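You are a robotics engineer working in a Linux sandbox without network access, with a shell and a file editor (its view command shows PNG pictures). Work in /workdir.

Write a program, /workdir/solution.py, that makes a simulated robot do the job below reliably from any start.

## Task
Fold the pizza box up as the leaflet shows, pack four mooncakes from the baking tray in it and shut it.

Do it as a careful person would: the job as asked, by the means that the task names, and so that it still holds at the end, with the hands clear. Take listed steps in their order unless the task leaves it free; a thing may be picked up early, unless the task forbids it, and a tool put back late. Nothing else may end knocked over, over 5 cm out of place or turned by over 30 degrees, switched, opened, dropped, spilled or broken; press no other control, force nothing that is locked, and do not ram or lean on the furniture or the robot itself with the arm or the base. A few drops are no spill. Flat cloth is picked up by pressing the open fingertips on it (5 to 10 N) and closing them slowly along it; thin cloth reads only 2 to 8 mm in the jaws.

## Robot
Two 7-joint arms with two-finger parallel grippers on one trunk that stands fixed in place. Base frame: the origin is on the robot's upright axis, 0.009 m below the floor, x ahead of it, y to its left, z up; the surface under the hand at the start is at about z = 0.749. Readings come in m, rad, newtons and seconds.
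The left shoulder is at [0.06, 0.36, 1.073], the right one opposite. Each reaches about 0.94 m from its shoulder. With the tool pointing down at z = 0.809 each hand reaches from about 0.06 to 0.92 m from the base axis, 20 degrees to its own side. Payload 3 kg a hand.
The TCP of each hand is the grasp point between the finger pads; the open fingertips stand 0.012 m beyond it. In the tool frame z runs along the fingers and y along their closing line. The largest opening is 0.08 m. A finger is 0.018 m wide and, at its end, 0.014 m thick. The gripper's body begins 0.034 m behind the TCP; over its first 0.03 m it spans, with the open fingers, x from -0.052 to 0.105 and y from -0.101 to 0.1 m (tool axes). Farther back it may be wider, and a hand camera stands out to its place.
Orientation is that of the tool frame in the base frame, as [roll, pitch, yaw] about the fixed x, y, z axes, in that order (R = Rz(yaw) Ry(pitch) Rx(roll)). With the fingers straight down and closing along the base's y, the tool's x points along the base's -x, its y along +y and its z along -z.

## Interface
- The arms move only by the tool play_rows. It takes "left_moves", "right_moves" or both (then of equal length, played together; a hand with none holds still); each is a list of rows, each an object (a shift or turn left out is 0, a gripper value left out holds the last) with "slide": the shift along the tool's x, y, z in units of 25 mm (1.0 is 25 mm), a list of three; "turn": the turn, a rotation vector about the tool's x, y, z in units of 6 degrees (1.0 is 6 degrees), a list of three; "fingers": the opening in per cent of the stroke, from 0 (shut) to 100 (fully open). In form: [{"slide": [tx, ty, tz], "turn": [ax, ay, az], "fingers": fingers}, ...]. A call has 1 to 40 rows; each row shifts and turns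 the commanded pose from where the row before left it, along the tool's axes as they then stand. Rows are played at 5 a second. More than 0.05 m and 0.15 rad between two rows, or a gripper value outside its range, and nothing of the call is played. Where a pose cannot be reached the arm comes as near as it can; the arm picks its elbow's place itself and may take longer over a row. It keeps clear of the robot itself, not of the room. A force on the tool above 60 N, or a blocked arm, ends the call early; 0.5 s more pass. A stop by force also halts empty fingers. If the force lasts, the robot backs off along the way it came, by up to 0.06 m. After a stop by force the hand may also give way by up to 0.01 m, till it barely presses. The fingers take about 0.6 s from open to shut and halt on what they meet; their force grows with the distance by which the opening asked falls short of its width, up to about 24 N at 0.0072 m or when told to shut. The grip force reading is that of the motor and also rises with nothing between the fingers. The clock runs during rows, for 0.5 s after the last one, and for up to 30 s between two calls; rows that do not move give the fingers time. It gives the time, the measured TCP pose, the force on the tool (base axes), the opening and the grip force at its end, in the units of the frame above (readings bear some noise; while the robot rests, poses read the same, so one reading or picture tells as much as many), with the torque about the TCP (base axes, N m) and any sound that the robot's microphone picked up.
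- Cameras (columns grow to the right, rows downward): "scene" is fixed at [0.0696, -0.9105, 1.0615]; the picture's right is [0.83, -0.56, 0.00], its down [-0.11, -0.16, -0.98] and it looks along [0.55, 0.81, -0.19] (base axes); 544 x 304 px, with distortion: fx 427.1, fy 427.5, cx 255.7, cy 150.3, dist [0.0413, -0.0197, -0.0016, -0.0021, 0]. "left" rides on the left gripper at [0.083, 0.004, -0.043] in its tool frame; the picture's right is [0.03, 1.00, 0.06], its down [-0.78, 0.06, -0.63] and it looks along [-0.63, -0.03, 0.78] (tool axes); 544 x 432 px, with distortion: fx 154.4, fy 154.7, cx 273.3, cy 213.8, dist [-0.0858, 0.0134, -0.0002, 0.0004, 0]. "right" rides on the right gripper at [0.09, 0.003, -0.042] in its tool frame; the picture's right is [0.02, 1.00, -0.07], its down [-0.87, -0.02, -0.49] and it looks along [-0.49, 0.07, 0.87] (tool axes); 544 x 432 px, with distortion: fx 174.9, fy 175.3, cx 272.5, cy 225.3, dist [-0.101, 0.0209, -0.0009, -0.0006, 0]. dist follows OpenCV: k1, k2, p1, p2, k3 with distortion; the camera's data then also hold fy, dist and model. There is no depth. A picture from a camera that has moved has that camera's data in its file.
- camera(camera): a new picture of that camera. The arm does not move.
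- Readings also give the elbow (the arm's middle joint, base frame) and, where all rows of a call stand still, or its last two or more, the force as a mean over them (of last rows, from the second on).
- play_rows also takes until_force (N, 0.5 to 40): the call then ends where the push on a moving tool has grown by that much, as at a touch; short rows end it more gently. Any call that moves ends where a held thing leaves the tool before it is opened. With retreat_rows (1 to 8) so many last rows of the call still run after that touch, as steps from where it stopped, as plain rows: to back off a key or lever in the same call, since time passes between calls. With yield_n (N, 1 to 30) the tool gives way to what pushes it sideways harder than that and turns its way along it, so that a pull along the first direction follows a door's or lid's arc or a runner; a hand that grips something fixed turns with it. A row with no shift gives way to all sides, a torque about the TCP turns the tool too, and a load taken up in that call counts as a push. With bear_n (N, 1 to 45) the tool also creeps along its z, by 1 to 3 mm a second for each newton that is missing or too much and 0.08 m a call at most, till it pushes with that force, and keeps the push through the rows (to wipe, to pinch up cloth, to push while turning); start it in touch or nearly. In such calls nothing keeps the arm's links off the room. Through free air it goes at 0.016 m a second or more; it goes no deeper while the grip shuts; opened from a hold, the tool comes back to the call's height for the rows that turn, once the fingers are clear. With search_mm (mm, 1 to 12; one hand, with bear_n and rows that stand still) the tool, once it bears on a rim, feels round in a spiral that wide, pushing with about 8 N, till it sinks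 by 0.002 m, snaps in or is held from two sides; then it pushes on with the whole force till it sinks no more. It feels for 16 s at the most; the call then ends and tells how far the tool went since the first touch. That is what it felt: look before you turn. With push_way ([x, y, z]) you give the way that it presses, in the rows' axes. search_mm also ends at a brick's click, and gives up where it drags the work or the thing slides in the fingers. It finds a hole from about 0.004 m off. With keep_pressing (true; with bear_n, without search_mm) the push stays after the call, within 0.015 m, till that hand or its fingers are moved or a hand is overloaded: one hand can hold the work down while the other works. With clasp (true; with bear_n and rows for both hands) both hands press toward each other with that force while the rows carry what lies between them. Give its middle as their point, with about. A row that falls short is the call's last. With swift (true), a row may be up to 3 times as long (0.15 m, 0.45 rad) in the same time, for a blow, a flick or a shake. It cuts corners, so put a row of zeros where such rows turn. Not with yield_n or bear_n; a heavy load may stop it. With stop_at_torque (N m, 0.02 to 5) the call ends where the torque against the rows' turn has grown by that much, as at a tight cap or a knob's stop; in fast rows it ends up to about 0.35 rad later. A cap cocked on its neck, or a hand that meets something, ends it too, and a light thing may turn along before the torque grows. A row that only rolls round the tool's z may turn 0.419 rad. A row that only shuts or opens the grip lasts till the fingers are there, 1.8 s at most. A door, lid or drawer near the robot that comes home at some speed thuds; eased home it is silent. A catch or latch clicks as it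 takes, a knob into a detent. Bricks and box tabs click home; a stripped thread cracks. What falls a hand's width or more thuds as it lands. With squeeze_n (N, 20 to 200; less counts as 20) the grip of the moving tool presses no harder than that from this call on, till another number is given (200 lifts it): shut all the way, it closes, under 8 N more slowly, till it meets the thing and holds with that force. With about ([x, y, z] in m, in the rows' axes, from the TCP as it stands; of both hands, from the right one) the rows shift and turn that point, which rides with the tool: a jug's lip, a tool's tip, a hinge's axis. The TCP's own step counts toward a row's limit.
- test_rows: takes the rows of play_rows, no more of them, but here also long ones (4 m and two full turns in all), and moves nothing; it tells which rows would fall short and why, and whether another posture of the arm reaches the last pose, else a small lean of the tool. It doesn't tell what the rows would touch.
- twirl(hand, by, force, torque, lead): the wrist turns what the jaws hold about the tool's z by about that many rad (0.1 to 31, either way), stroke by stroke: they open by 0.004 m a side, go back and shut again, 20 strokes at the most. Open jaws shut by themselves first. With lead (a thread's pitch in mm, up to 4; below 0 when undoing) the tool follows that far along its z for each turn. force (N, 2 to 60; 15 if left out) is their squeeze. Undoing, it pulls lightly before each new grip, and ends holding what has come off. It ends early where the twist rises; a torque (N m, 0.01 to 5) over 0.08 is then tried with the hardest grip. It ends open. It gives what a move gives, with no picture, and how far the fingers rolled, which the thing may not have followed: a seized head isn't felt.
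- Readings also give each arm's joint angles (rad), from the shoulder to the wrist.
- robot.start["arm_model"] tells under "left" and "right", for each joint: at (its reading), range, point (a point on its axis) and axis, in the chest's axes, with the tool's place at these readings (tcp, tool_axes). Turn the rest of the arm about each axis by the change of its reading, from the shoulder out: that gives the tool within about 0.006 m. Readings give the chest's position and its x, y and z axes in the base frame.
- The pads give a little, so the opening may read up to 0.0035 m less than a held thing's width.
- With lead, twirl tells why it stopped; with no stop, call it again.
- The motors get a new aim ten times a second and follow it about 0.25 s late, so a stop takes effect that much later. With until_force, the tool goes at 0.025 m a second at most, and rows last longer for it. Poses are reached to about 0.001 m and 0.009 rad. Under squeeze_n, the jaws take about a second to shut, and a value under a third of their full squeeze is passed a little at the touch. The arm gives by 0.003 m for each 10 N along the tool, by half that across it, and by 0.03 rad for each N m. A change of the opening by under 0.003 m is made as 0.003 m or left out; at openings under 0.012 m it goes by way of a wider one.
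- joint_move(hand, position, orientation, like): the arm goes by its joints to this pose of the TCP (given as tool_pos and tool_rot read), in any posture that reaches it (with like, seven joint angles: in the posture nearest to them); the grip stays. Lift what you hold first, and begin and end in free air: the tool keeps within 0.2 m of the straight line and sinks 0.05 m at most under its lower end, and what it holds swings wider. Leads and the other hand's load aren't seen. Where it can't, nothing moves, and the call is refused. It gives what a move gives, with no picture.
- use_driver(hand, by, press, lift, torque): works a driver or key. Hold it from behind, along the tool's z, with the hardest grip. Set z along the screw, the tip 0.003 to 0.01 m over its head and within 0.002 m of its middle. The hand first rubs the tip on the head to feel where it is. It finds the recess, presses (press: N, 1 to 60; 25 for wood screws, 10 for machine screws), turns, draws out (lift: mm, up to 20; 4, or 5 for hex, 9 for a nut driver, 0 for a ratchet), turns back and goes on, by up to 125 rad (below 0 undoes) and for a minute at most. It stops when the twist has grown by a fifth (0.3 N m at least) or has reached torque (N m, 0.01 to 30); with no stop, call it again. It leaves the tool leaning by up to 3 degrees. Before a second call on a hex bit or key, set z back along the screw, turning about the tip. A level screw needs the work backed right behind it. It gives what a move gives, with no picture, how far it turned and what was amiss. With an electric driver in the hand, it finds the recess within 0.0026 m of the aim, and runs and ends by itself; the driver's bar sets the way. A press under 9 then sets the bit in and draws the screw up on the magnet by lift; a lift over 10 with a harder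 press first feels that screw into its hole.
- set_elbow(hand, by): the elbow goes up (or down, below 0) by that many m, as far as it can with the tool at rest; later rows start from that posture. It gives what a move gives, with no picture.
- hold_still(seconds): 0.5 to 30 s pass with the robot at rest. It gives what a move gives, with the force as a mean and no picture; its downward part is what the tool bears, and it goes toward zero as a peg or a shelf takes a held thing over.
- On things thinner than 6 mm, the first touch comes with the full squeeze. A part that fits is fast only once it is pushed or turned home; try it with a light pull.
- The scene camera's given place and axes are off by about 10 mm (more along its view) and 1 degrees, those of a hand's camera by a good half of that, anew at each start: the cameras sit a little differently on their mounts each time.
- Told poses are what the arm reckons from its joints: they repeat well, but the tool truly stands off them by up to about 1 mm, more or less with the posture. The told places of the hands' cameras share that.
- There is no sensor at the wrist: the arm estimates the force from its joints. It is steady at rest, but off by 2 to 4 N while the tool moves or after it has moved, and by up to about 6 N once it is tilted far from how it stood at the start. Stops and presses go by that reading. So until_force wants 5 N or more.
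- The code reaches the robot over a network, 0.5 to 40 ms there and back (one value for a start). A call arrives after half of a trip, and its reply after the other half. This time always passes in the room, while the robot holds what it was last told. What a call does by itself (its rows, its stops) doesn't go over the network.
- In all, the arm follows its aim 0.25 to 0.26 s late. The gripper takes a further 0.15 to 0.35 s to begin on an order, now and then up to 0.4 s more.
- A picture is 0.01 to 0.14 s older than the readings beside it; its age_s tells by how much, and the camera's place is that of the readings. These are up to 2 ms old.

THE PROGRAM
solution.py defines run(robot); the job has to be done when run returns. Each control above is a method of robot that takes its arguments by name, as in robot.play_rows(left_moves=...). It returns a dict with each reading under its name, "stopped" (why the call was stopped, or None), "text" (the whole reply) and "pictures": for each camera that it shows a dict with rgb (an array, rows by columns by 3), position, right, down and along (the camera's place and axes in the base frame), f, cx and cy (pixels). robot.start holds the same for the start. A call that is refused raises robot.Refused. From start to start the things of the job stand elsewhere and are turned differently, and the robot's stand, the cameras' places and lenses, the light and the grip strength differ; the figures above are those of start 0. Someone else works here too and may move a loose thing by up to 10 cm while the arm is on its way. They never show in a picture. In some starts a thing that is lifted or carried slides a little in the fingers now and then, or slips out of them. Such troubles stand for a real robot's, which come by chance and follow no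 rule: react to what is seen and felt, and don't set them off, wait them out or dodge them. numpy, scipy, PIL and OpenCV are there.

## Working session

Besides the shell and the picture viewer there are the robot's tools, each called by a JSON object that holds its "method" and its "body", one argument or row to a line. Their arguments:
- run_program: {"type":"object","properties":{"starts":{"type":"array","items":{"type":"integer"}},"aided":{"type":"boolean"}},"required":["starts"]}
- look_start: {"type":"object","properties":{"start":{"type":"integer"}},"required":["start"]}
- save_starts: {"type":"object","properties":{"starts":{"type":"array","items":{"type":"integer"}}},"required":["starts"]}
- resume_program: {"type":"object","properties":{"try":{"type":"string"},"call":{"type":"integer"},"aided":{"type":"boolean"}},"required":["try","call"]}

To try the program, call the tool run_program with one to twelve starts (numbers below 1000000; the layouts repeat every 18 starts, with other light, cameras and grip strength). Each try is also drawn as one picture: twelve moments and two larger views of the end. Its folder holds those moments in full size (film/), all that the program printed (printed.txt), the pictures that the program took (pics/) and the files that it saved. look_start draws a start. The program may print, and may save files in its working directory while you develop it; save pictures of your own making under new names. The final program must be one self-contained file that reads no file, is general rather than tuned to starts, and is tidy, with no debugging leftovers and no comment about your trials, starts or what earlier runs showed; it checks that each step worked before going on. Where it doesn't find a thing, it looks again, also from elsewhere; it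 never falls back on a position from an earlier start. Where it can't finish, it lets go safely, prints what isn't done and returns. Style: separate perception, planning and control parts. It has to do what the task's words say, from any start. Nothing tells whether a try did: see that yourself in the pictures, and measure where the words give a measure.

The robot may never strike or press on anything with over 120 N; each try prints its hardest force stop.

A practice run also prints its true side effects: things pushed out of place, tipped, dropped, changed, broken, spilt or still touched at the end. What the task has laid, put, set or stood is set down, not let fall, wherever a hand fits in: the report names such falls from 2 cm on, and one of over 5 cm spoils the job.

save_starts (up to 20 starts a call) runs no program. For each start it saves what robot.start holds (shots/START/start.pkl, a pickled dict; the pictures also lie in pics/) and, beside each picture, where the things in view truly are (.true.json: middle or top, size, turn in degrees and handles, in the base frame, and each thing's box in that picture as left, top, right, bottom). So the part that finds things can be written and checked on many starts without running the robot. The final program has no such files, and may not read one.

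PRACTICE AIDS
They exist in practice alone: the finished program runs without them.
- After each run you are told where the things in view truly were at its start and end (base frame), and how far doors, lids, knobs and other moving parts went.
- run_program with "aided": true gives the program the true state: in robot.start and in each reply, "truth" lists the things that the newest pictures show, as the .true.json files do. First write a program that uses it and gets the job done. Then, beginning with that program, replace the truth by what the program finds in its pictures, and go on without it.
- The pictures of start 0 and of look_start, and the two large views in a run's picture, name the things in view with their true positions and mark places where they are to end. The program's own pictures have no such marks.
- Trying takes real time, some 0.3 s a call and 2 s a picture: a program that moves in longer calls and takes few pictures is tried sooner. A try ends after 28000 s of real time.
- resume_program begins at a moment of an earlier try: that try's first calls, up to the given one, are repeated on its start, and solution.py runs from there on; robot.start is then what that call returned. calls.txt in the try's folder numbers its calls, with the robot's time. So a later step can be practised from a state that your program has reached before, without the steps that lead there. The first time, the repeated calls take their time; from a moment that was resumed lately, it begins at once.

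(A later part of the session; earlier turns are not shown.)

View /workdir/tmp/a.png

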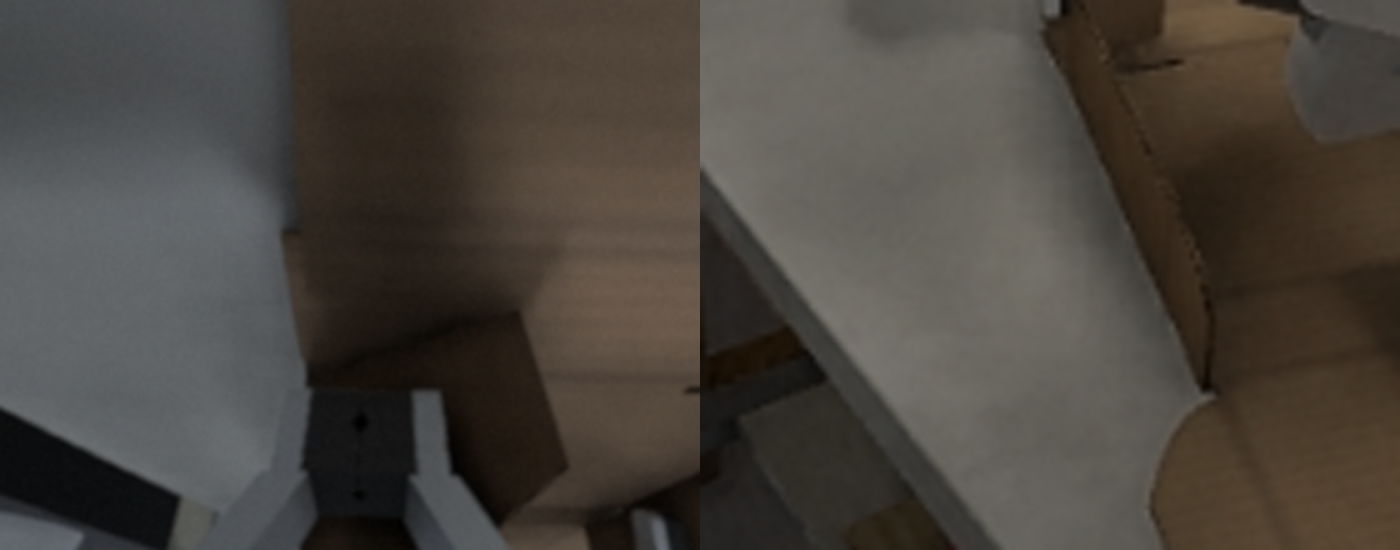

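```bash
cd /workdir && cat src/steps.py
```

```text
# ---------------------------------------------------------------------------
# Planning: the steps of the leaflet
# ---------------------------------------------------------------------------

QUARTERS = (0.25, 0.5, 0.75, 1.0)


def on_arc(angle, along):
    """Outward distance from the crease, and height, of the point `along` a raised panel's outer face."""
    return along * cos(angle) + SKIN * sin(angle), SKIN + along * sin(angle) - SKIN * cos(angle)


def about(point, motion):
    return shift(*point) @ motion @ inverse(shift(*point))


def side_hold(angle=90.0, z=0.0):
    """The right hand's grip on the far side."""
    return shift(z=z) @ about((0, HALF_WIDTH, SKIN), turn("x", angle - 90)) @ tool((53, HALF_WIDTH, 16), 0, 20, 0)


def tipped(angle):
    """The box tipped forward over its front edge."""
    return about((-88, 0, 0), turn("y", -angle))


def front_hold(angle=0.0, z=0.0):
    """The left hand's grip on the front wall."""
    return shift(z=z) @ tipped(angle) @ tool((-83, 10, 13), -90)


def lid_frame(back, lid, tip=0.0):
    """Frame at the middle of the lid's crease, with x along the lid and z to its inner side."""
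    return tipped(tip) @ shift(HALF_LENGTH, 0, SKIN) @ turn("y", -back) @ shift(WALL) @ turn("y", -lid)


def slide_blank(work, side, bearings, route):
    """Sets the shut hands into two opposite notches of the flat blank and takes it along a route."""
    def nested(z, play):
        for edges, bearing in zip(NOTCHES, bearings):
            pose = tool((0, 0, z), bearing)
            corners, normals = np.moveaxis(np.multiply(edges, (1.0, side)), 1, 0)
            off = play + np.abs(normals @ pose[:2, :2]) @ (9.0, 14.0)
            yield shift(*np.linalg.solve(normals, dot(corners, normals) + off)) @ pose

    def both(z, play, speed):
        work.together(*([pose] for pose in nested(z, play)), speed)

    for hand, pose in zip(HANDS, nested(110, 2.5)):
        work.reach(hand, pose, 0.0)
    work.look(HANDS)
    both(7, 2.5, 100)
    for hand in HANDS:
        work.feel_table(hand)
    both(1.4, 2.5, 30)
    both(1.4, 0.0, 15)
    work.carry(route)
    both(4, 2.5, 15)
    both(130, 2.5, 150)
    work.look(HANDS)


def plan_slide(kinematics, scene, box, goal):
    """Arguments of slide_blank that bring the blank to the frame `goal`, or as far as there is room."""
    start, z = place_of(box.frame), goal[2, 3]
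    way = place_of(goal) - start
    bends = places_round(0.0, (50.0, 50.0, 0.3 * way[2]), (1, 1, 1))
    bends, parts = np.tile(bends, (3, 1)), np.repeat((1.0, 0.6, 0.3), len(bends))
    route = [frames_at(start + parts[:, None] * share * (way + 2 * (1 - share) * bends), z)
             for share in np.linspace(0.1, 1.0, 10)]
    options = []
    for side, *bearings in itertools.product((FAR, NEAR), (-130.0, -90.0, -50.0), (-130.0, -90.0, -50.0)):
        trial = Rehearsal(kinematics, scene, frames_at(start + 0 * bends, z), box)
        cost = (trial.cost(slide_blank, side, bearings, route) + 0.6 * np.sqrt(1.0 - parts)
                + 0.001 * np.abs(np.add(bearings, 90.0)).sum() + 0.0002 * np.abs(bends).sum(axis=1)
                + 0.005 * max(side * way[2], 0.0))
        options.append((cost.min(), side, bearings, [frames[cost.argmin()] for frames in route]))
    return min(options, key=lambda option: option[0])[1:]


def crease_sides(work):
    """Holds the far side down and levers the rest up, so that a finger gets under the near side."""
    def press(z):
        return tool((10, 108, z), 90, 8, 90, tip=(8, 0, 12))

    def lever(angle, along):
        out, z = on_arc(angle, along)
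        return tool((-10, HALF_WIDTH - out, z), 180, min(1.2 * angle, 50), -90, tip=(0, 14, 12))

    def scoop(out, z):
        return tool((-50, HALF_WIDTH - out, z), 180, 35, -90, tip=(0, -30, 12))

    def held(tilt, angle):
        y, z = HALF_WIDTH * (1 - 2 * cos(tilt)), SKIN + 2 * HALF_WIDTH * sin(tilt)
        return tool((-50, y - 28 * cos(angle), z + 28 * sin(angle)), 180, 90 - angle, -90, tip=(0, 0, 0)) @ turn("y", -10)

    work.reach(LEFT, tool((-150, -20, 190), 180), FULL_OPENING, 38.0)
    work.reach(RIGHT, tool((170, 70, 170), 90), FULL_OPENING, 40.0)
    work.look(HANDS)
    work.go(RIGHT, [shift(150) @ press(100), press(20)])
    work.go(LEFT, [shift(-100, 0, 100) @ lever(0, 220), shift(z=7) @ lever(0, 220)], opening=0.0)
    work.feel_table(LEFT)
    work.go(RIGHT, [press(-9)], 40)
    work.go(LEFT, [lever(0, along) for along in (220, 205)], 20)
    work.go(LEFT, [lever(angle, 205) for angle in np.arange(1.5, 45.1, 1.5)], 60)
    work.wait(3.0)
    work.go(LEFT, [lever(angle, 205) for angle in range(42, 16, -3)] + [lever(17, 225)], 60)
    work.go(LEFT, [scoop(232, 60), scoop(222, 9)], 100, opening=60.0)
    work.go(LEFT, [scoop(203, 9), scoop(199, 22), scoop(189, 52), held(20, 55)], 50)
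    work.pinch(LEFT, "near side")
    work.go(RIGHT, [press(10), press(70)], 60)
    work.go(LEFT, [held(tilt, 65 - tilt / 2) for tilt in (15, 10, 4)], 60)
    work.go(LEFT, [held(1, 65)], 12)
    work.expect({"near side": 63.0, "far side": 18.0})


def raise_sides(work):
    """Stands the far side up and takes hold of it, then bends the near side over until it stays up."""
    def scoop(y, z):
        return tool((50, y, z), 0, tip=(0, -30, 12))

    def push(out, z):
        return tool((-20, -HALF_WIDTH - out, z), 180, 10, 180, tip=(0, 14, 12))

    work.reach(RIGHT, scoop(125, 100), 60.0, 40.0)
    work.look([RIGHT], {"far side": 8.0, "near side": 4.0})
    start = work.box.angles["far side"]
    work.require(start > 5.0, "the far side has not been creased")
    path = [(140.0, 60.0), (140.0, max(2.0, WALL * sin(start) - 9))]
    path += [(HALF_WIDTH + on_arc(angle, WALL - 2.5 * cos(angle))[0], max(2.0, WALL * sin(angle) - 9))
             for angle in np.linspace(start, 80.0, 9)]
    work.go(RIGHT, [scoop(*point) for point in path[:2]], 100)
    work.go(RIGHT, [scoop(*point) for point in path[2:]], 50)
    work.grip(RIGHT, 24.0)
    work.go(RIGHT, [side_hold(z=23), side_hold()], 60)
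    work.pinch(RIGHT, "far side")
    work.grip(LEFT, 50.0)
    work.go(RIGHT, [side_hold(z=-2)], 40)
    work.by(LEFT, (0, -25, 8), 100)
    work.by(LEFT, (0, -10, 35), 100)
    work.go(LEFT, [push(58, 65), push(54, 12)], opening=0.0)
    work.go(LEFT, [push(40, 16), push(23, 32)] + [push(*on_arc(angle, 37)) for angle in (90, 110, 125, 135, 146)], 60)
    work.wait(6.0)
    work.go(LEFT, [push(*on_arc(angle, 37)) for angle in (135, 120, 100)] + [push(30, 35)], 80)
    work.expect({"near side": 84.0, "far side": 90.0})


def fold_front_ears(work):
    def finger(side, wall, angle, lean):
        up = np.array([0.0, side * cos(wall), sin(wall)])
        inward = np.array([0.0, -side * sin(wall), cos(wall)])
        along = np.array([-cos(angle), 0.0, 0.0]) + sin(angle) * inward
        facing = np.array([sin(angle), cos(angle) * inward[1], 0.0])
        facing /= np.linalg.norm(facing)
        spot = np.array([-EAR_ROOT, side * HALF_WIDTH, SKIN - 4.0]) + 22.0 * up + 38.0 * along
        return tool(spot - facing * (SKIN + np.abs(facing) @ (9.0, 14.0, 0.0)), 180, lean, 180)

    work.go(LEFT, [tool((-60, -135, 90), 180, 10, 180), tool((-150, -50, 130), 180, 10, 180)], opening=FULL_OPENING)
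    work.look([LEFT], {"near side": 10.0, "near front ear": 10.0, "near back ear": 10.0})
    work.require(work.box.angles["near side"] > 60.0, "the near side does not stay up")
    for side, wall, lean, y in ((NEAR, min(work.box.angles["near side"], 78.0), 10, -130), (FAR, 90.0, 15, 110)):
        work.go(LEFT, [tool((-120, y, z), 180, lean, 180) for z in (80, 24)], opening=0.0)
        work.go(LEFT, [finger(side, wall, angle, lean) for angle in range(min(5, 10 * side), 141, 15)], 60)
        work.wait(2.0)
        work.go(LEFT, [finger(side, wall, angle, lean) for angle in (120, 100, 80, 60)], 100)
        work.by(LEFT, (0, 0, 60))
    work.expect({"near front ear": 76.0, "far front ear": 76.0})


def raise_front(work):
    """Lifts the box by its far side to get a finger under the front wall's end, and bends that wall up."""
    def lifted(height):
        return shift(z=height) @ about((0, HALF_WIDTH, 0), turn("x", np.degrees(np.arcsin(0.45 * height / HALF_WIDTH))))

    def scoop(x, z):
        return lifted(47) @ tool((x, 40, z), -90, 35, 180, tip=(0, 20, 12))

    def held(front, inner):
        angles, lengths = np.array([front, (front + inner) / 2, inner]), (WALL, WALL_TOP, 41.0)
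        point = (-HALF_LENGTH - cos(angles) @ lengths, 40, SKIN + sin(angles) @ lengths)
        return tool(point, -90, 90 - inner, 180, tip=(0, 0, 0))

    work.go(LEFT, [tool((-190, 60, 130), 180, 15, 180)])
    work.go(RIGHT, [side_hold(80, 10), side_hold(68, 47)], 60)
    work.reach(LEFT, scoop(-205, 70), 40.0)
    work.go(LEFT, [scoop(-205, -14)])
    work.go(LEFT, [scoop(-180, -14), scoop(-178, 0), scoop(-175, 12), lifted(47) @ held(7, 55)], 40)
    work.pinch(LEFT, "front wall")
    work.together([lifted(47 - 47 * t) @ held(7 + 33 * t, 55 + 7 * t) for t in QUARTERS],
                  [side_hold(68, 47 - 49 * t) for t in QUARTERS], 40)
    work.go(LEFT, [held(40 + 50 * t, 62 + 30 * t) for t in QUARTERS], 40)
    work.go(RIGHT, [side_hold(z=-2)], 40)
    work.go(LEFT, [held(90 - 45 * t, 90 - 30 * t) for t in QUARTERS], 60)
    work.grip(LEFT, 44.0)
    work.go(LEFT, [held(45, 60) @ shift(z=-60)], 100)
    work.expect({"front": 41.0, "top": 5.0, "inner": 8.0, "near side": 74.0, "near front ear": 70.0, "far front ear": 85.0})


def lock_front(work):
    """Rolls the inner wall over the ears, squeezes it flat and presses its tabs home with the palm."""
    def knuckle(x, z, lean=35.0):
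        return tool((x - HALF_LENGTH, 10, z + SKIN), -90, lean, 180, tip=(0, -39, 12))

    def astride(x, z, lean=0.0):
        return tool((x, 10, z), -90, lean, 180)

    def flatten():
        work.pinch(LEFT, "front wall", (7.0, 26.0))
        for _ in range(3):
            if work.opening[LEFT] > 12.5:
                work.go(LEFT, [astride(-82, 14 + 0.3 * max(lean, 0), lean) for lean in (0, 5, 9, 0, -4, 0)], 20, spin=8.0)
                work.pinch(LEFT, "front wall", (7.0, 26.0))

    def press_home(gap):
        work.guide(LEFT, gap)
        work.go(LEFT, [astride(-83.5, -12)], 15)
        work.wait(1.0)
        work.grip(LEFT, 15.0)
        work.go(LEFT, [astride(-83.5, -10)], 15)
        work.grip(LEFT, 0.0)
        work.wait(3.0)
        work.grip(LEFT, 16.0)
        work.go(LEFT, [front_hold()], 20)

    work.go(LEFT, [knuckle(-98, 99)], 100, opening=50.0)
    work.look([LEFT], {"front": 10.0, "top": 6.0, "inner": 4.0, "near side": 8.0})
    work.require(work.box.angles["front"] > 25.0, "the front wall does not stay up")
    work.go(LEFT, [knuckle(-98, 99), knuckle(-88, 58)], 100)
    work.go(LEFT, [knuckle(-92 * cos(angle), 92 * sin(angle)) for angle in (45, 60, 75, 90)], 60)
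    work.go(LEFT, [knuckle(along * sin(angle) - SKIN * cos(angle), WALL + along * cos(angle) + SKIN * sin(angle), lean)
                   for angle, along, lean in ((20, 45, 30), (45, 47, 20), (65, 48, 8), (78, 49, 0))], 30)
    work.go(LEFT, [astride(-72, 56), astride(-72, 38), astride(-75, 32), astride(-78, 23)], 15)
    work.go(LEFT, [astride(-75, 22)], 20, opening=28.0)
    work.go(LEFT, [astride(-77, 14), astride(-77, -7)], 15)
    work.wait(3.0)
    work.go(LEFT, [astride(-77, 13)], 15, opening=32.0)
    work.go(LEFT, [astride(-82, 13)], 15)
    flatten()
    for gap in (9.0, 8.0, 9.0, 8.0, 7.0):
        press_home(gap)
        flatten()
        if work.clicks() >= 2:
            break
    work.require(work.clicks() >= 2 and work.opening[LEFT] < 12.5, "the tabs did not click home")
    work.go(LEFT, [front_hold(z=-2)], 20)
    work.expect({"front": 90.0, "top": 81.0, "inner": 99.0, "near side": 90.0, "near front ear": 90.0, "far front ear": 90.0})
    work.grip(RIGHT, 30.0)
    work.by(RIGHT, (10, 0, 55))


def fold_back_ear(work, side):
    """Turns a back ear in with one finger, then squeezes it against its side so that it stays square."""
    def finger(angle, z=28.0):
        off = SKIN + 9 * abs(sin(angle)) + 7 * abs(cos(angle))
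        point = (EAR_ROOT + 32 * cos(angle) + off * sin(angle), side * (HALF_WIDTH - 32 * sin(angle) + off * cos(angle)), z)
        return about(point, turn("x", min(side, 0) * (90 - angle) / 9)) @ tool(point, 0, 25, 0, tip=(0, side * 27, 12))

    def astride(x, opening, z=28.0):
        return tool((x, side * (HALF_WIDTH + SKIN - opening / 2), z), 0, 25, 0)

    work.reach(RIGHT, tool((170, 30, 120), 0, 20, 0), FULL_OPENING)
    work.look([RIGHT], {SIDE_NAME[side] + " back ear": 10.0})
    start = min(work.box.angles[SIDE_NAME[side] + " back ear"], 0.0) - 15.0
    work.go(RIGHT, [finger(start, 65), finger(start)], opening=40.0)
    work.go(RIGHT, [finger(angle) for angle in range(-15, 91, 15)] + [astride(60, 32)], 80)
    work.go(RIGHT, [astride(60, 17)], 15, opening=17.0)
    work.wait(1.5)
    work.go(RIGHT, [astride(60, 32)], 15, opening=40.0)
    work.go(RIGHT, [astride(95, 32), astride(95, 32, 65)], 100)
    work.expect({SIDE_NAME[side] + " back ear": 88.0})


def wing_hold(side, angle, slant=5.0, back=0.0):
    """The right hand on a wing's free corner, in the lid's frame."""
    return (shift(134 + back, side * LID_HALF_WIDTH) @ turn("x", side * angle) @ shift(y=side * 27)
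            @ turn("x", side * (slant - 90)) @ tool((0, 0, 0), 0, 50, 0, tip=(0, 0, 0)))


def bend_held_wing(work, side, lid):
    work.go(RIGHT, [lid @ wing_hold(side, angle) for angle in (45, 60, 75, 90, 100)], 60)
    work.go(RIGHT, [lid @ wing_hold(side, angle, 0) for angle in (90, 70, 50)], 60)
    work.grip(RIGHT, 60.0)
    work.go(RIGHT, [lid @ wing_hold(side, 50, 0, 70), shift(z=20) @ lid @ wing_hold(side, 90, 0, 100)], 120)
    work.expect({SIDE_NAME[side] + " wing": 51.0})


def crease_back(work):
    """Tips the box forward to get hold of the far wing, stands the back wall up by it, and bends that wing in."""
    hanging = lid_frame(-2, -1, 25)
    work.reach(RIGHT, tool((370, 40, 240), 0, 25, 0), 70.0)
    work.go(LEFT, [front_hold(5, 4), front_hold(12, 4), front_hold(25)], 60)
    work.go(RIGHT, [hanging @ wing_hold(FAR, 0, 45, 60)])
    work.go(RIGHT, [hanging @ wing_hold(FAR, 0, 45)], 60)
    work.pinch(RIGHT, "far wing")
    work.together([front_hold(25 - 25 * t, -2 * t) for t in QUARTERS],
                  [lid_frame(45 * t, 0, 25 - 25 * t) @ wing_hold(FAR, 35) for t in QUARTERS], 60)
    work.go(RIGHT, [lid_frame(back, 5) @ wing_hold(FAR, 62 - 0.6 * back) for back in (55, 65, 75, 85, 90)], 60)
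    work.wait(1.0)
    work.go(RIGHT, [lid_frame(back, 3) @ wing_hold(FAR, 62 - 0.6 * back) for back in (80, 70, 60, 45)], 60)
    bend_held_wing(work, FAR, lid_frame(40, 2))
    work.expect({"back": 31.0})


def look_at_lid(work, spread, hands=(RIGHT,)):
    work.reach(RIGHT, tool((390, 50, 260), 0, 20, 0), FULL_OPENING)
    work.look(hands, {"back": 10.0, "lid": 4.0, **spread})
    return work.box.angles["back"], work.box.angles["lid"]


def crease_near_wing(work):
    lid = lid_frame(*look_at_lid(work, {"far wing": 15.0}))
    work.require(work.box.angles["back"] > 14.0, "the back wall does not stay up")
    work.go(RIGHT, [lid @ wing_hold(NEAR, 90, 0, 110), lid @ wing_hold(NEAR, 0, 45, 70)], opening=70.0)
    work.go(RIGHT, [lid @ wing_hold(NEAR, 0, 45)], 60)
    work.pinch(RIGHT, "near wing")
    bend_held_wing(work, NEAR, lid)


def crease_flap(work):
    def held(angle, slant, back=0.0):
        return shift(LID_LENGTH) @ turn("y", -angle) @ tool((26, 0, 0), -90, 90 - slant, 0, tip=(0, 0, back))

    back, hinge = look_at_lid(work, {"far wing": 8.0, "near wing": 15.0})
    lid = lid_frame(back, hinge)
    work.go(RIGHT, [lid @ held(0, 25, 90), lid @ held(0, 25, 45)], opening=60.0)
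    work.go(RIGHT, [lid @ held(0, 25)], 60)
    work.pinch(RIGHT, "flap")
    work.go(RIGHT, [lid_frame(back - 12 * t, hinge) @ held(20 + 85 * t, 5) for t in (0,) + QUARTERS], 60)
    work.go(RIGHT, [lid_frame(back - 12 * t, hinge) @ held(52 + 53 * t, 5 * t) for t in (0.5, 0)], 60)
    work.grip(RIGHT, 50.0)
    work.go(RIGHT, [lid @ held(52, 0, 70)], 100)
    work.expect({"flap": 52.0})


def lay_lid_down(work):
    back, _ = look_at_lid(work, {"flap": 15.0})
    work.reach(RIGHT, lid_frame(back + 25, 0) @ tool((115, 0, SKIN), 0, 20, 0), 0.0)
    work.go(RIGHT, [lid_frame(angle, 0) @ tool((120, 0, SKIN), 0, angle / 2, 0) for angle in np.linspace(back, 0, 4)], 100)
    work.wait(5.0)
    work.by(RIGHT, (0, 0, 110))
    work.expect({"back": 1.0, "lid": 0.0})


def square_wing(work, side, angle=164.0):
    """With one finger on the lid, swings the other against a wing and holds it folded over to `angle`."""
    def compass(out, z, sink=5.0):
        lean = np.degrees(np.arcsin((z - CARD) / 94.0))
        span = 94.0 * cos(lean)
        swing = np.degrees(np.arctan2(9.0, span) + np.arcsin((LID_HALF_WIDTH + out - 28.0) / np.hypot(span, 9.0)))
        return tool((LID_ROOT + 30, side * 28, CARD - sink), side * (swing - 90), lean + 0.3 * max(sink, 0.0),
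                    180 + side * swing, tip=(0, side * 54, 12))

    over = [(18, 27), (5, 31), on_arc(105, 31), on_arc(120, 31), on_arc(135, 32), on_arc(150, 33), on_arc(angle, 33)]
    work.reach(RIGHT, compass(36, 17, -110), FULL_OPENING)
    work.look([RIGHT], {"back": 4.0, "far wing": 8.0, "near wing": 8.0})
    work.go(RIGHT, [compass(36, 17, -5)], 100)
    work.go(RIGHT, [compass(36, 17)], 30)
    work.go(RIGHT, [compass(*point) for point in [(29, 20)] + over], 40, spin=20.0)
    work.wait(8.0)
    work.go(RIGHT, [compass(*point) for point in over[-2::-1]], 60, spin=30.0)
    work.go(RIGHT, [compass(18, 27, -100)], 100)
    work.expect({SIDE_NAME[side] + " wing": 93.0})
    work.look([RIGHT], {"back": 4.0, "far wing": 8.0, "near wing": 8.0})


def behind_lid(back, lid, along, lean, camera=0.0, tip=0.0, gap=0.0, corner=0.0):
    """The right hand with a fingertip's edge against the lid's outer face; it rolls about a point of that edge."""
    return tool(apply(lid_frame(back, lid, tip), (along, 0, -SKIN - gap)), camera, lean, 0, tip=(-9, corner, 12))


def raise_lid(work):
    """Tips the box forward to get the fingers under the lid, and stands the back wall up for good."""
    under = behind_lid(-3, 0, 140, 75, tip=25, gap=12)
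    work.go(RIGHT, [tool((300, 0, 150), 0, 20, 0)], opening=0.0)
    work.reach(RIGHT, shift(130, 0, 10) @ under)
    work.go(LEFT, [front_hold(5, 3), front_hold(15, 3), front_hold(25)], 60)
    work.go(RIGHT, [shift(60, 0, 10) @ under, under], 80)
    work.together([front_hold(25 - 25 * t, -2 * t) for t in QUARTERS],
                  [behind_lid(50 * t, 0, 140, 75 - 15 * t, tip=25 - 25 * t) for t in QUARTERS], 60)
    work.go(RIGHT, [behind_lid(back, lid, 140, 60) for back, lid in ((60, 1), (70, 2), (80, 3), (90, 8))], 80)
    work.wait(6.0)
    work.go(RIGHT, [behind_lid(back, 0, 140, 65) for back in (80, 70, 60, 50, 40, 30)], 80)
    work.by(RIGHT, (100, 0, 40))
    work.expect({"back": 40.0, "lid": 0.0})
    work.require(look_at_lid(work, {})[0] > 25.0, "the back wall does not stay up")


CAKE_GRIP = 9.5
SLOTS = ((30.0, 30.0), (30.0, -30.0), (-30.0, 30.0), (-30.0, -30.0))


def slot_bearing(slot):
    """Bearing with which the fingers pass between the cakes beside a slot."""
    return 180.0 + 45.0 * np.sign(slot[0] * slot[1])


def cake_hold(slot, z):
    return tool((*slot, z), slot_bearing(slot))


def look_inside(work):
    work.reach(LEFT, tool((10, 0, 150), 180), FULL_OPENING)
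    return work.look([LEFT], {"back": 6.0})


def visit_slots(work):
    look_inside(work)
    for slot in SLOTS:
        work.reach(LEFT, cake_hold(slot, CARD + CAKE_GRIP), 56.0)


def choose_grip(arm, scene, cakes):
    """The left hand's pose on the cake where arm and fingers have most room."""
    poses = np.array([tool(foot + (0.0, 0.0, CAKE_GRIP), bearing) for foot in cakes.feet for bearing in range(40, 231, 10)])
    joints, miss = arm.solve(poses, SWIVEL[LEFT])
    middles, radii = arm.balls(joints)
    others = np.abs(apply(inverse(poses), cakes.feet)[..., :2])
    gaps = np.linalg.norm((np.abs(others - (0.0, cakes.radius + 12.5)) - (9.0, 8.0)).clip(0), axis=2) - cakes.radius
    gaps[others.max(axis=2) < 1.0] = np.inf
    rooms = np.array([(arm.margin(joints) - miss) / 16.0, (scene.clearance(middles) - radii).min(axis=1) / 25.0,
                      gaps.min(axis=1) / 12.0])
    return poses[(((1.0 - rooms).clip(0) ** 2).sum(axis=0) + 0.0005 * np.abs(yaw_of(poses) % 360 - 160)).argmin()]


def shut_lid(work):
    """The left hand stops the box and tucks the flap in while the right one brings the lid down."""
    def stop(x, z, lean=65.0):
        return tool((x, 0, z), 0, lean, 180, tip=(9, 0, 12))

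    def span(lid, x=0.0, z=40.0):
        slope = 90.0 - lid
        lean = slope + np.degrees(np.arcsin((SKIN + (WALL + SKIN - z) * cos(slope) - SKIN * sin(slope)) / FULL_OPENING))
        return tool((HALF_LENGTH + SKIN + x, -9, z), -90, lean, 0, tip=(0, -40, 12))

    def on_flap(angle):
        x, _, z = apply(lid_frame(90, 70) @ shift(LID_LENGTH) @ turn("y", -angle), (26, 0, -SKIN))
        return stop(x, z, 55)

    work.reach(LEFT, stop(-110, 120), 70.0)
    back = look_at_lid(work, {}, HANDS)[0] - 9.0
    work.go(LEFT, [stop(-100, 46)])
    work.go(LEFT, [stop(-88, 46)], 30)
    work.go(RIGHT, [behind_lid(back, 0, along, 63, corner=54) for along in (250, 145)])
    work.go(RIGHT, [behind_lid(*stage, corner=54) for stage in (
        (50, 0, 145, 63), (55, 0, 145, 65, -30), (60, 0, 145, 67, -60), (65, 0, 145, 70, -90), (77, 1, 140, 70, -90),
        (88, 4, 120, 70, -90), (90, 10, 102, 66, -90), (90, 20, 92, 60, -90), (90, 28, 88, 56, -90))], 80)
    work.go(RIGHT, [span(36, 8, 45), span(45, 3), span(55), span(62), span(70)], 60)
    work.go(LEFT, [stop(-118, 46), stop(-115, 85, 55), stop(-100, 98, 55)], 60)
    work.go(LEFT, [on_flap(angle) for angle in (60, 80, 100, 112)], 30)
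    work.together([stop(-72, 70, 55)], [span(79.5)], 20)
    work.go(LEFT, [stop(-100, 75, 55)], 30)
    work.go(RIGHT, [span(85), span(92)], 30)
    work.wait(8.0)
    work.go(RIGHT, [span(86), span(84, 8), span(84, 10, 100)], 30)
    work.expect({"back": 88.0, "lid": 93.0, "flap": 86.0, "near wing": 92.0, "far wing": 92.0})
```

```bash
cd /workdir && cat src/planning.py
```

```text
# ---------------------------------------------------------------------------
# Planning: the arms, and where on the table a step has room
# ---------------------------------------------------------------------------

FOREARM = ((290, 0, 57), (230, 0, 55), (180, 50, 42), (140, 78, 30), (110, 84, 30), (80, 88, 32),
           (50, 92, 34), (0, 80, 52), (0, 35, 52), (0, 0, 50))
HAND = np.array([(0, 0, -245, 48), (0, 0, -210, 48), (0, 0, -175, 48), (0, 0, -135, 46), (60, 0, -125, 28),
                 (-35, 0, -60, 22), (-35, 0, -85, 22), (55, 0, -65, 15), (88, 0, -50, 20)]
                + [(0, y, z, radius) for y in (-78, -39, 0, 39, 78) for z, radius in ((-57, 24), (-90, 27))], float)
BALL = np.array([(cos(a) * cos(b), sin(a) * cos(b), sin(b)) for a in range(0, 360, 40) for b in (-65, -22, 22, 65)])
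SWIVEL = {LEFT: 20.0, RIGHT: 35.0}
ELBOW_RANGE = (0.7, 2.95)
FULL_OPENING = 80.0


def dot(a, b):
    return (a * b).sum(axis=-1)


class Kinematics:
    """One arm's joints, from the model that the robot tells.  Takes single postures or many at once."""

    def __init__(self, start, hand):
        model = start["arm_model"][hand]
        chest = shift(*np.multiply(start["chest position"], 1000.0))
        chest[:3, :3] = np.transpose(start["chest axes"])
        self.side = 1.0 if hand == LEFT else -1.0
        self.home = np.array(model["at"])
        self.limits = np.array(model["range"])
        self.limits[3] = ELBOW_RANGE
        self.points = apply(chest, np.multiply(model["point"], 1000.0))
        self.axes = np.array(model["axis"]) @ chest[:3, :3].T
        self.tool = chest @ shift(*np.multiply(model["tcp"], 1000.0))
        self.tool[:3, :3] = chest[:3, :3] @ np.transpose(model["tool_axes"])
        self.twists = np.zeros((7, 4, 4))
        self.twists[:, :3, :3] = np.cross(np.eye(3), self.axes[:, None])
        self.twists[:, :3, 3] = np.cross(self.points, self.axes)

    def forward(self, joints):
        """Tool pose, and a point on and the direction of each joint's axis."""
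        pose, points, axes = np.eye(4), [], []
        for k, twist in enumerate(self.twists):
            angle = (joints[..., k] - self.home[k])[..., None, None]
            pose = pose @ (np.eye(4) + np.sin(angle) * twist + (1 - np.cos(angle)) * (twist @ twist))
            points.append(pose[..., :3, :3] @ self.points[k] + pose[..., :3, 3])
            axes.append(pose[..., :3, :3] @ self.axes[k])
        return pose @ self.tool, np.array(points), np.array(axes)

    def swivel(self, points):
        """Angle by which the elbow is swung outward about the line from shoulder to wrist."""
        line = points[4] - points[0]
        line /= np.linalg.norm(line, axis=-1, keepdims=True)
        outward = np.cross((0.0, 0.0, 1.0), line)
        elbow = points[3] - points[0]
        return np.degrees(np.arctan2(self.side * dot(elbow, outward), dot(elbow, np.cross(line, outward))))

    def _guess(self, pose, swivel):
        reach = pose[..., :3, 3] - 207.0 * pose[..., :3, 2] - self.points[0]
        bearing = np.degrees(np.arctan2(reach[..., 1], reach[..., 0]))
        roll = wrap(self.side * (yaw_of(pose) - bearing) - 135.0) - 45.0
        return np.radians(np.stack(np.broadcast_arrays(
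            -self.side * bearing - swivel, 10.0 + 0.7 * swivel, swivel, 115.0, -0.5 * swivel, 50.0, roll), axis=-1))

    def solve(self, pose, swivel=None, seed=None):
        """Joint angles for a tool pose, and by how many mm they miss it.

        Without a swivel the joints move as little as they can from `seed`.
        """
        joints = self._guess(pose, swivel) if seed is None else np.array(seed, float)
        step = np.zeros(7)
        for _ in range(4 if swivel is None else 17):
            joints += step / np.maximum(1.0, 2.0 * np.abs(step).max(axis=-1, keepdims=True))
            now, points, axes = self.forward(joints)
            twist = Rotation.from_matrix(pose[..., :3, :3] @ np.swapaxes(now[..., :3, :3], -1, -2)).as_rotvec()
            miss = [(pose - now)[..., :3, 3] / 1000.0, twist]
            columns = [np.cross(axes, now[..., :3, 3] - points) / 1000.0, axes]
            if swivel is not None:
                side = self.side * np.cross(points[3] - points[0], points[4] - points[0])
                side *= (np.linalg.norm(points[4] - points[0], axis=-1) / dot(side, side))[..., None]
                swing = dot(np.cross(axes, points[3] - points), side)[..., None]
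                swing[3:] = 0.0
                miss.append(0.3 * np.radians(swivel - self.swivel(points))[..., None])
                columns.append(0.3 * swing)
            miss, slopes = np.concatenate(miss, axis=-1), np.moveaxis(np.concatenate(columns, axis=-1), 0, -2)
            step = np.linalg.solve(slopes @ np.swapaxes(slopes, -1, -2) + 1e-5 * np.eye(7),
                                   slopes @ miss[..., None])[..., 0]
        if seed is None:
            middle = self.limits[6].mean()
            joints[..., 6] = middle + np.radians(wrap(np.degrees(joints[..., 6] - middle)))
        return joints, 1000.0 * np.abs(miss).max(axis=-1)

    def margin(self, joints):
        """Least distance of a joint from its ends, and of the wrist from its singular posture."""
        ends = np.minimum(joints - self.limits[:, 0], self.limits[:, 1] - joints).min(axis=-1)
        return np.degrees(np.minimum(ends, np.hypot(np.cos(joints[..., 4]), np.sin(joints[..., 5]))))

    def balls(self, joints):
        """Middles and radii of balls that fill the arm and its hand."""
        pose, points, axes = self.forward(joints)
        shoulder, upper, elbow, wrist = points[[0, 2, 3, 4]]
        along, inward = -self.side * axes[4], -self.side * axes[5]
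        arm = [(shoulder + share * (upper - shoulder), 60.0) for share in (0.4, 0.6, 0.8)]
        arm += [(elbow + offset * axes[3], 56.0) for offset in (-58.0, 0.0, 58.0)]
        arm += [(wrist - back * along + offset * inward, radius) for back, offset, radius in FOREARM]
        middles, radii = zip(*arm)
        return (np.concatenate([np.stack(middles, axis=-2), apply(pose, HAND[:, :3])], axis=-2),
                np.r_[radii, HAND[:, 3]])


def gripper_shapes(pose, opening):
    """Convex parts of a gripper: its fingers and its body."""
    parts = [[(x, side * (opening / 2 + y), z) for z, half, thick in ((14, 11, 16), (-5, 12, 17), (-34, 14, 32))
              for x in (-half, half) for y in (-2, thick)] for side in (1, -1)]
    parts += [[(x, y + dy, z) for x in (-32, 32) for dy in (0, 51) for z in (-33, -60)] for y in range(-102, 102, 51)]
    return [apply(pose, part) for part in parts]


def looking(mount, target, bearing, slant, distance):
    """Tool pose that shows `target` to the camera at `mount`, from `bearing` and `slant` off the vertical."""
    sight = mount[:3, 2] - 0.15 * mount[:3, 1]
    lean = slant - np.degrees(np.arctan2(-sight[0], sight[2]))
    return tool(target, bearing, lean, bearing, tip=mount[:3, 3] + distance * sight / np.linalg.norm(sight))


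class Scene:
    """What stands round the box: the table's edges, the leaflet and the baking tray."""

    def __init__(self, edges, leaflet, tray):
        self.edges, self.leaflet, self.tray = edges, leaflet, tray

    def clearance(self, points):
        """Distance of points from the leaflet and from the tray with its cakes; below 0 inside them."""
        sheet = LEAFLET_HEIGHT / cos(LEAFLET_LEAN) / 2
        distances = []
        for pose, half in ((self.leaflet @ turn("y", LEAFLET_LEAN) @ shift(100, 0, sheet), (100, LEAFLET_HALF, sheet)),
                           (self.leaflet @ shift(100), (100, LEAFLET_HALF, 0.0)),
                           (self.tray @ shift(z=-100), (TRAY_HALF[0] + 5, TRAY_HALF[1] + 5, 100 + CAKE_TOP))):
            beyond = np.abs(apply(inverse(pose), points)) - half
            distances.append(np.linalg.norm(beyond.clip(0), axis=-1) + beyond.max(axis=-1).clip(None, 0))
        return np.min(distances, axis=0)

    def inland(self, points):
        """Distance of points from the table's edges; below 0 where they overhang."""
        return np.min([apply(inverse(edge), points)[..., 0] for edge in self.edges], axis=0)


class Work:
    """The words in which the steps are written.  Poses are given in the box's frame."""

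    def __init__(self, box, last=(), opening=()):
        self.box = box
        self.last = dict(last)
        self.opening = {LEFT: FULL_OPENING, RIGHT: FULL_OPENING, **dict(opening)}

    def play(self, paths, speed, spin=40.0, opening=None):
        """Moves the hands along {hand: [poses]}."""
        for hand, path in paths.items():
            self.last[hand] = path[-1]
            if opening is not None:
                self.opening[hand] = opening

    def go(self, hand, poses, speed=200.0, **options):
        self.play({hand: poses}, speed, **options)

    def together(self, left, right, speed):
        self.play({LEFT: left, RIGHT: right}, speed)

    def by(self, hand, step, speed=200.0):
        self.go(hand, [shift(*step) @ self.last[hand]], speed)

    def reach(self, hand, pose, opening=None, swivel=None):
        """Goes through free air, rolling the wrist and swinging the elbow as needed."""
        Work.play(self, {hand: [pose]}, 0.0, opening=opening)

    def carry(self, route):
        """Takes the box, with both hands as they stand to it, through a row of frames."""

    def grip(self, hand, opening):
        self.opening[hand] = opening

    def guide(self, hand, gap):
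        """Closes the fingers so lightly on a part that they can still slide along it."""
        self.opening[hand] = gap

    def pinch(self, hand, part, thickness=(1.5, 5.0)):
        """Shuts the fingers on a part of the box and makes sure that they hold it."""
        self.opening[hand] = thickness[1]

    def wait(self, seconds):
        """Gives a crease the time to set."""

    def feel_table(self, hand):
        """Learns how high the table is under a hand that hovers just over it."""

    def clicks(self):
        """How many clicks have been heard."""
        return 2

    def expect(self, angles):
        self.box = Box(self.box.frame, {**self.box.angles, **angles})

    def look(self, hands, spread=()):
        """Measures the box's place, and whatever else `spread` names; gives the views."""

    def require(self, condition, problem):
        """Ends the step unless the condition holds."""


class Rehearsal(Work):
    """Goes through steps in thought for many places of the box at once and notes how tight they get."""

    ROOM = {"joints": 16.0, "arms": 35.0, "trunk": 40.0, "things": 25.0, "box": 15.0, "edge": 40.0}

    def __init__(self, kinematics, scene, frames, box, last=(), opening=()):
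        super().__init__(box, (), opening)
        self.kinematics, self.scene, self.frames = kinematics, scene, frames
        self.joints, self.balls = {}, {}
        self.room, self.lack = dict.fromkeys(self.ROOM, np.inf), 0.0
        for hand, pose in dict(last).items():
            self.reach(hand, pose)

    def _note(self, kind, room):
        self.room[kind] = np.minimum(self.room[kind], room.reshape(len(self.frames), -1).min(axis=1))

    def _settle(self, weight):
        for kind, wanted in self.ROOM.items():
            self.lack = self.lack + weight * np.clip(1.0 - self.room[kind] / wanted, 0.0, None) ** 2
            self.room[kind] = np.inf

    def _stand(self, hand, pose, swivel=None):
        arm = self.kinematics[hand]
        self.joints[hand], miss = arm.solve(self.frames @ pose, swivel, None if swivel else self.joints[hand])
        middles, radii = self.balls[hand] = arm.balls(self.joints[hand])
        tips = apply(self.frames @ pose, [(0.0, side * (self.opening[hand] / 2 + 7), 3.0) for side in (1, -1)])
        self._note("joints", arm.margin(self.joints[hand]) - miss)
        self._note("trunk", np.linalg.norm(middles[:, 3:, :2], axis=2) - radii[3:] - 70.0)
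        self._note("things", self.scene.clearance(middles) - radii)
        self._note("things", self.scene.clearance(tips) - 12.0)

    def _compare_arms(self):
        if len(self.balls) == 2:
            (a, radii_a), (b, radii_b) = self.balls.values()
            squares = dot(a, a)[:, :, None] + dot(b, b)[:, None] - 2 * a @ np.swapaxes(b, 1, 2)
            self._note("arms", np.sqrt(np.abs(squares)) - radii_a[:, None] - radii_b)

    def play(self, paths, speed, spin=40.0, opening=None):
        steps = cut_paths(self.last, paths, 60.0, 25.0)
        super().play(paths, speed, opening=opening)
        for poses in zip(*steps.values()):
            for hand, pose in zip(steps, poses):
                self._stand(hand, pose)
            self._compare_arms()

    def reach(self, hand, pose, opening=None, swivel=None):
        super().reach(hand, pose, opening)
        self._stand(hand, pose, swivel or SWIVEL[hand])
        self._compare_arms()

    def expect(self, angles):
        super().expect(angles)
        outline = apply(self.frames, Box(np.eye(4), self.box.angles).carry(*Box.marks[:2])[::5])
        self._note("box", self.scene.clearance(outline))
        self._note("edge", self.scene.inland(apply(self.frames, np.r_[outline_of("floor", 0), [(LID_END, -30, 0)]])))

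    def carry(self, route):
        self._settle(1.0)
        for self.frames in route:
            for hand, pose in self.last.items():
                self._stand(hand, pose)
            self._compare_arms()
            self.expect({})
            self._settle(0.35)

    def cost(self, step, *arguments):
        """How badly a step lacks room; 0 where it has plenty, 1 or more where something would touch."""
        self.lack = 0.0
        self.expect({})
        step(self, *arguments)
        self._settle(1.0)
        return self.lack


def frames_at(places, z):
    return np.array([flat_pose(x, y, z, yaw) for x, y, yaw in places])


def place_of(frame):
    return np.array([frame[0, 3], frame[1, 3], wrap(yaw_of(frame) + 90.0) - 90.0])


def places_round(middle, steps, counts):
    spans = [step * np.arange(-count, count + 1) for step, count in zip(steps, counts)]
    return middle + np.stack(np.meshgrid(*spans), axis=-1).reshape(-1, 3)


def choose_place(kinematics, scene, work, steps, held):
    """The frame, near the present one if possible, in which the box leaves most room for the steps."""
    here, z = place_of(work.box.frame), work.box.frame[2, 3]

    def best(places):
        travel = np.linalg.norm((places - here) * (1.0, 1.0, 3.0), axis=1)
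        cost = 0.1 * (travel > 0) + 0.0004 * travel + (travel / 900.0) ** 2
        if held:
            route = [frames_at(here + share * (places - here), z) for share in (0.35, 0.7, 1.0)]
            trial = Rehearsal(kinematics, scene, route[0], work.box, work.last, work.opening)
            cost += trial.cost(Rehearsal.carry, route)
        else:
            trial = Rehearsal(kinematics, scene, frames_at(places, z), work.box)
        return places[(cost + sum(trial.cost(*step) for step in steps)).argmin()]

    rough = best(places_round(here if held else (530.0, -150.0, -90.0), (24.0, 44.0, 8.0), (4, 4, 4)))
    return frames_at([best(places_round(rough, (7.0, 12.0, 2.5), (3, 3, 3)))], z)[0]


def cut_paths(start, paths, length, angle):
    """Cuts {hand: [poses]} into steps no longer than `length` and `angle`, equally many for each hand."""
    steps = {hand: [] for hand in paths}
    last = start
    for k in range(max(len(path) for path in paths.values())):
        goal = {hand: path[min(k, len(path) - 1)] for hand, path in paths.items()}
        count = 1 + int(max(max(np.linalg.norm(goal[hand][:3, 3] - last[hand][:3, 3]) / length,
                                np.linalg.norm(rotation_between(last[hand], goal[hand])) / angle) for hand in paths))
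        for hand in paths:
            steps[hand] += [blend(last[hand], goal[hand], (i + 1) / count) for i in range(count)]
        last = goal
    return steps
```

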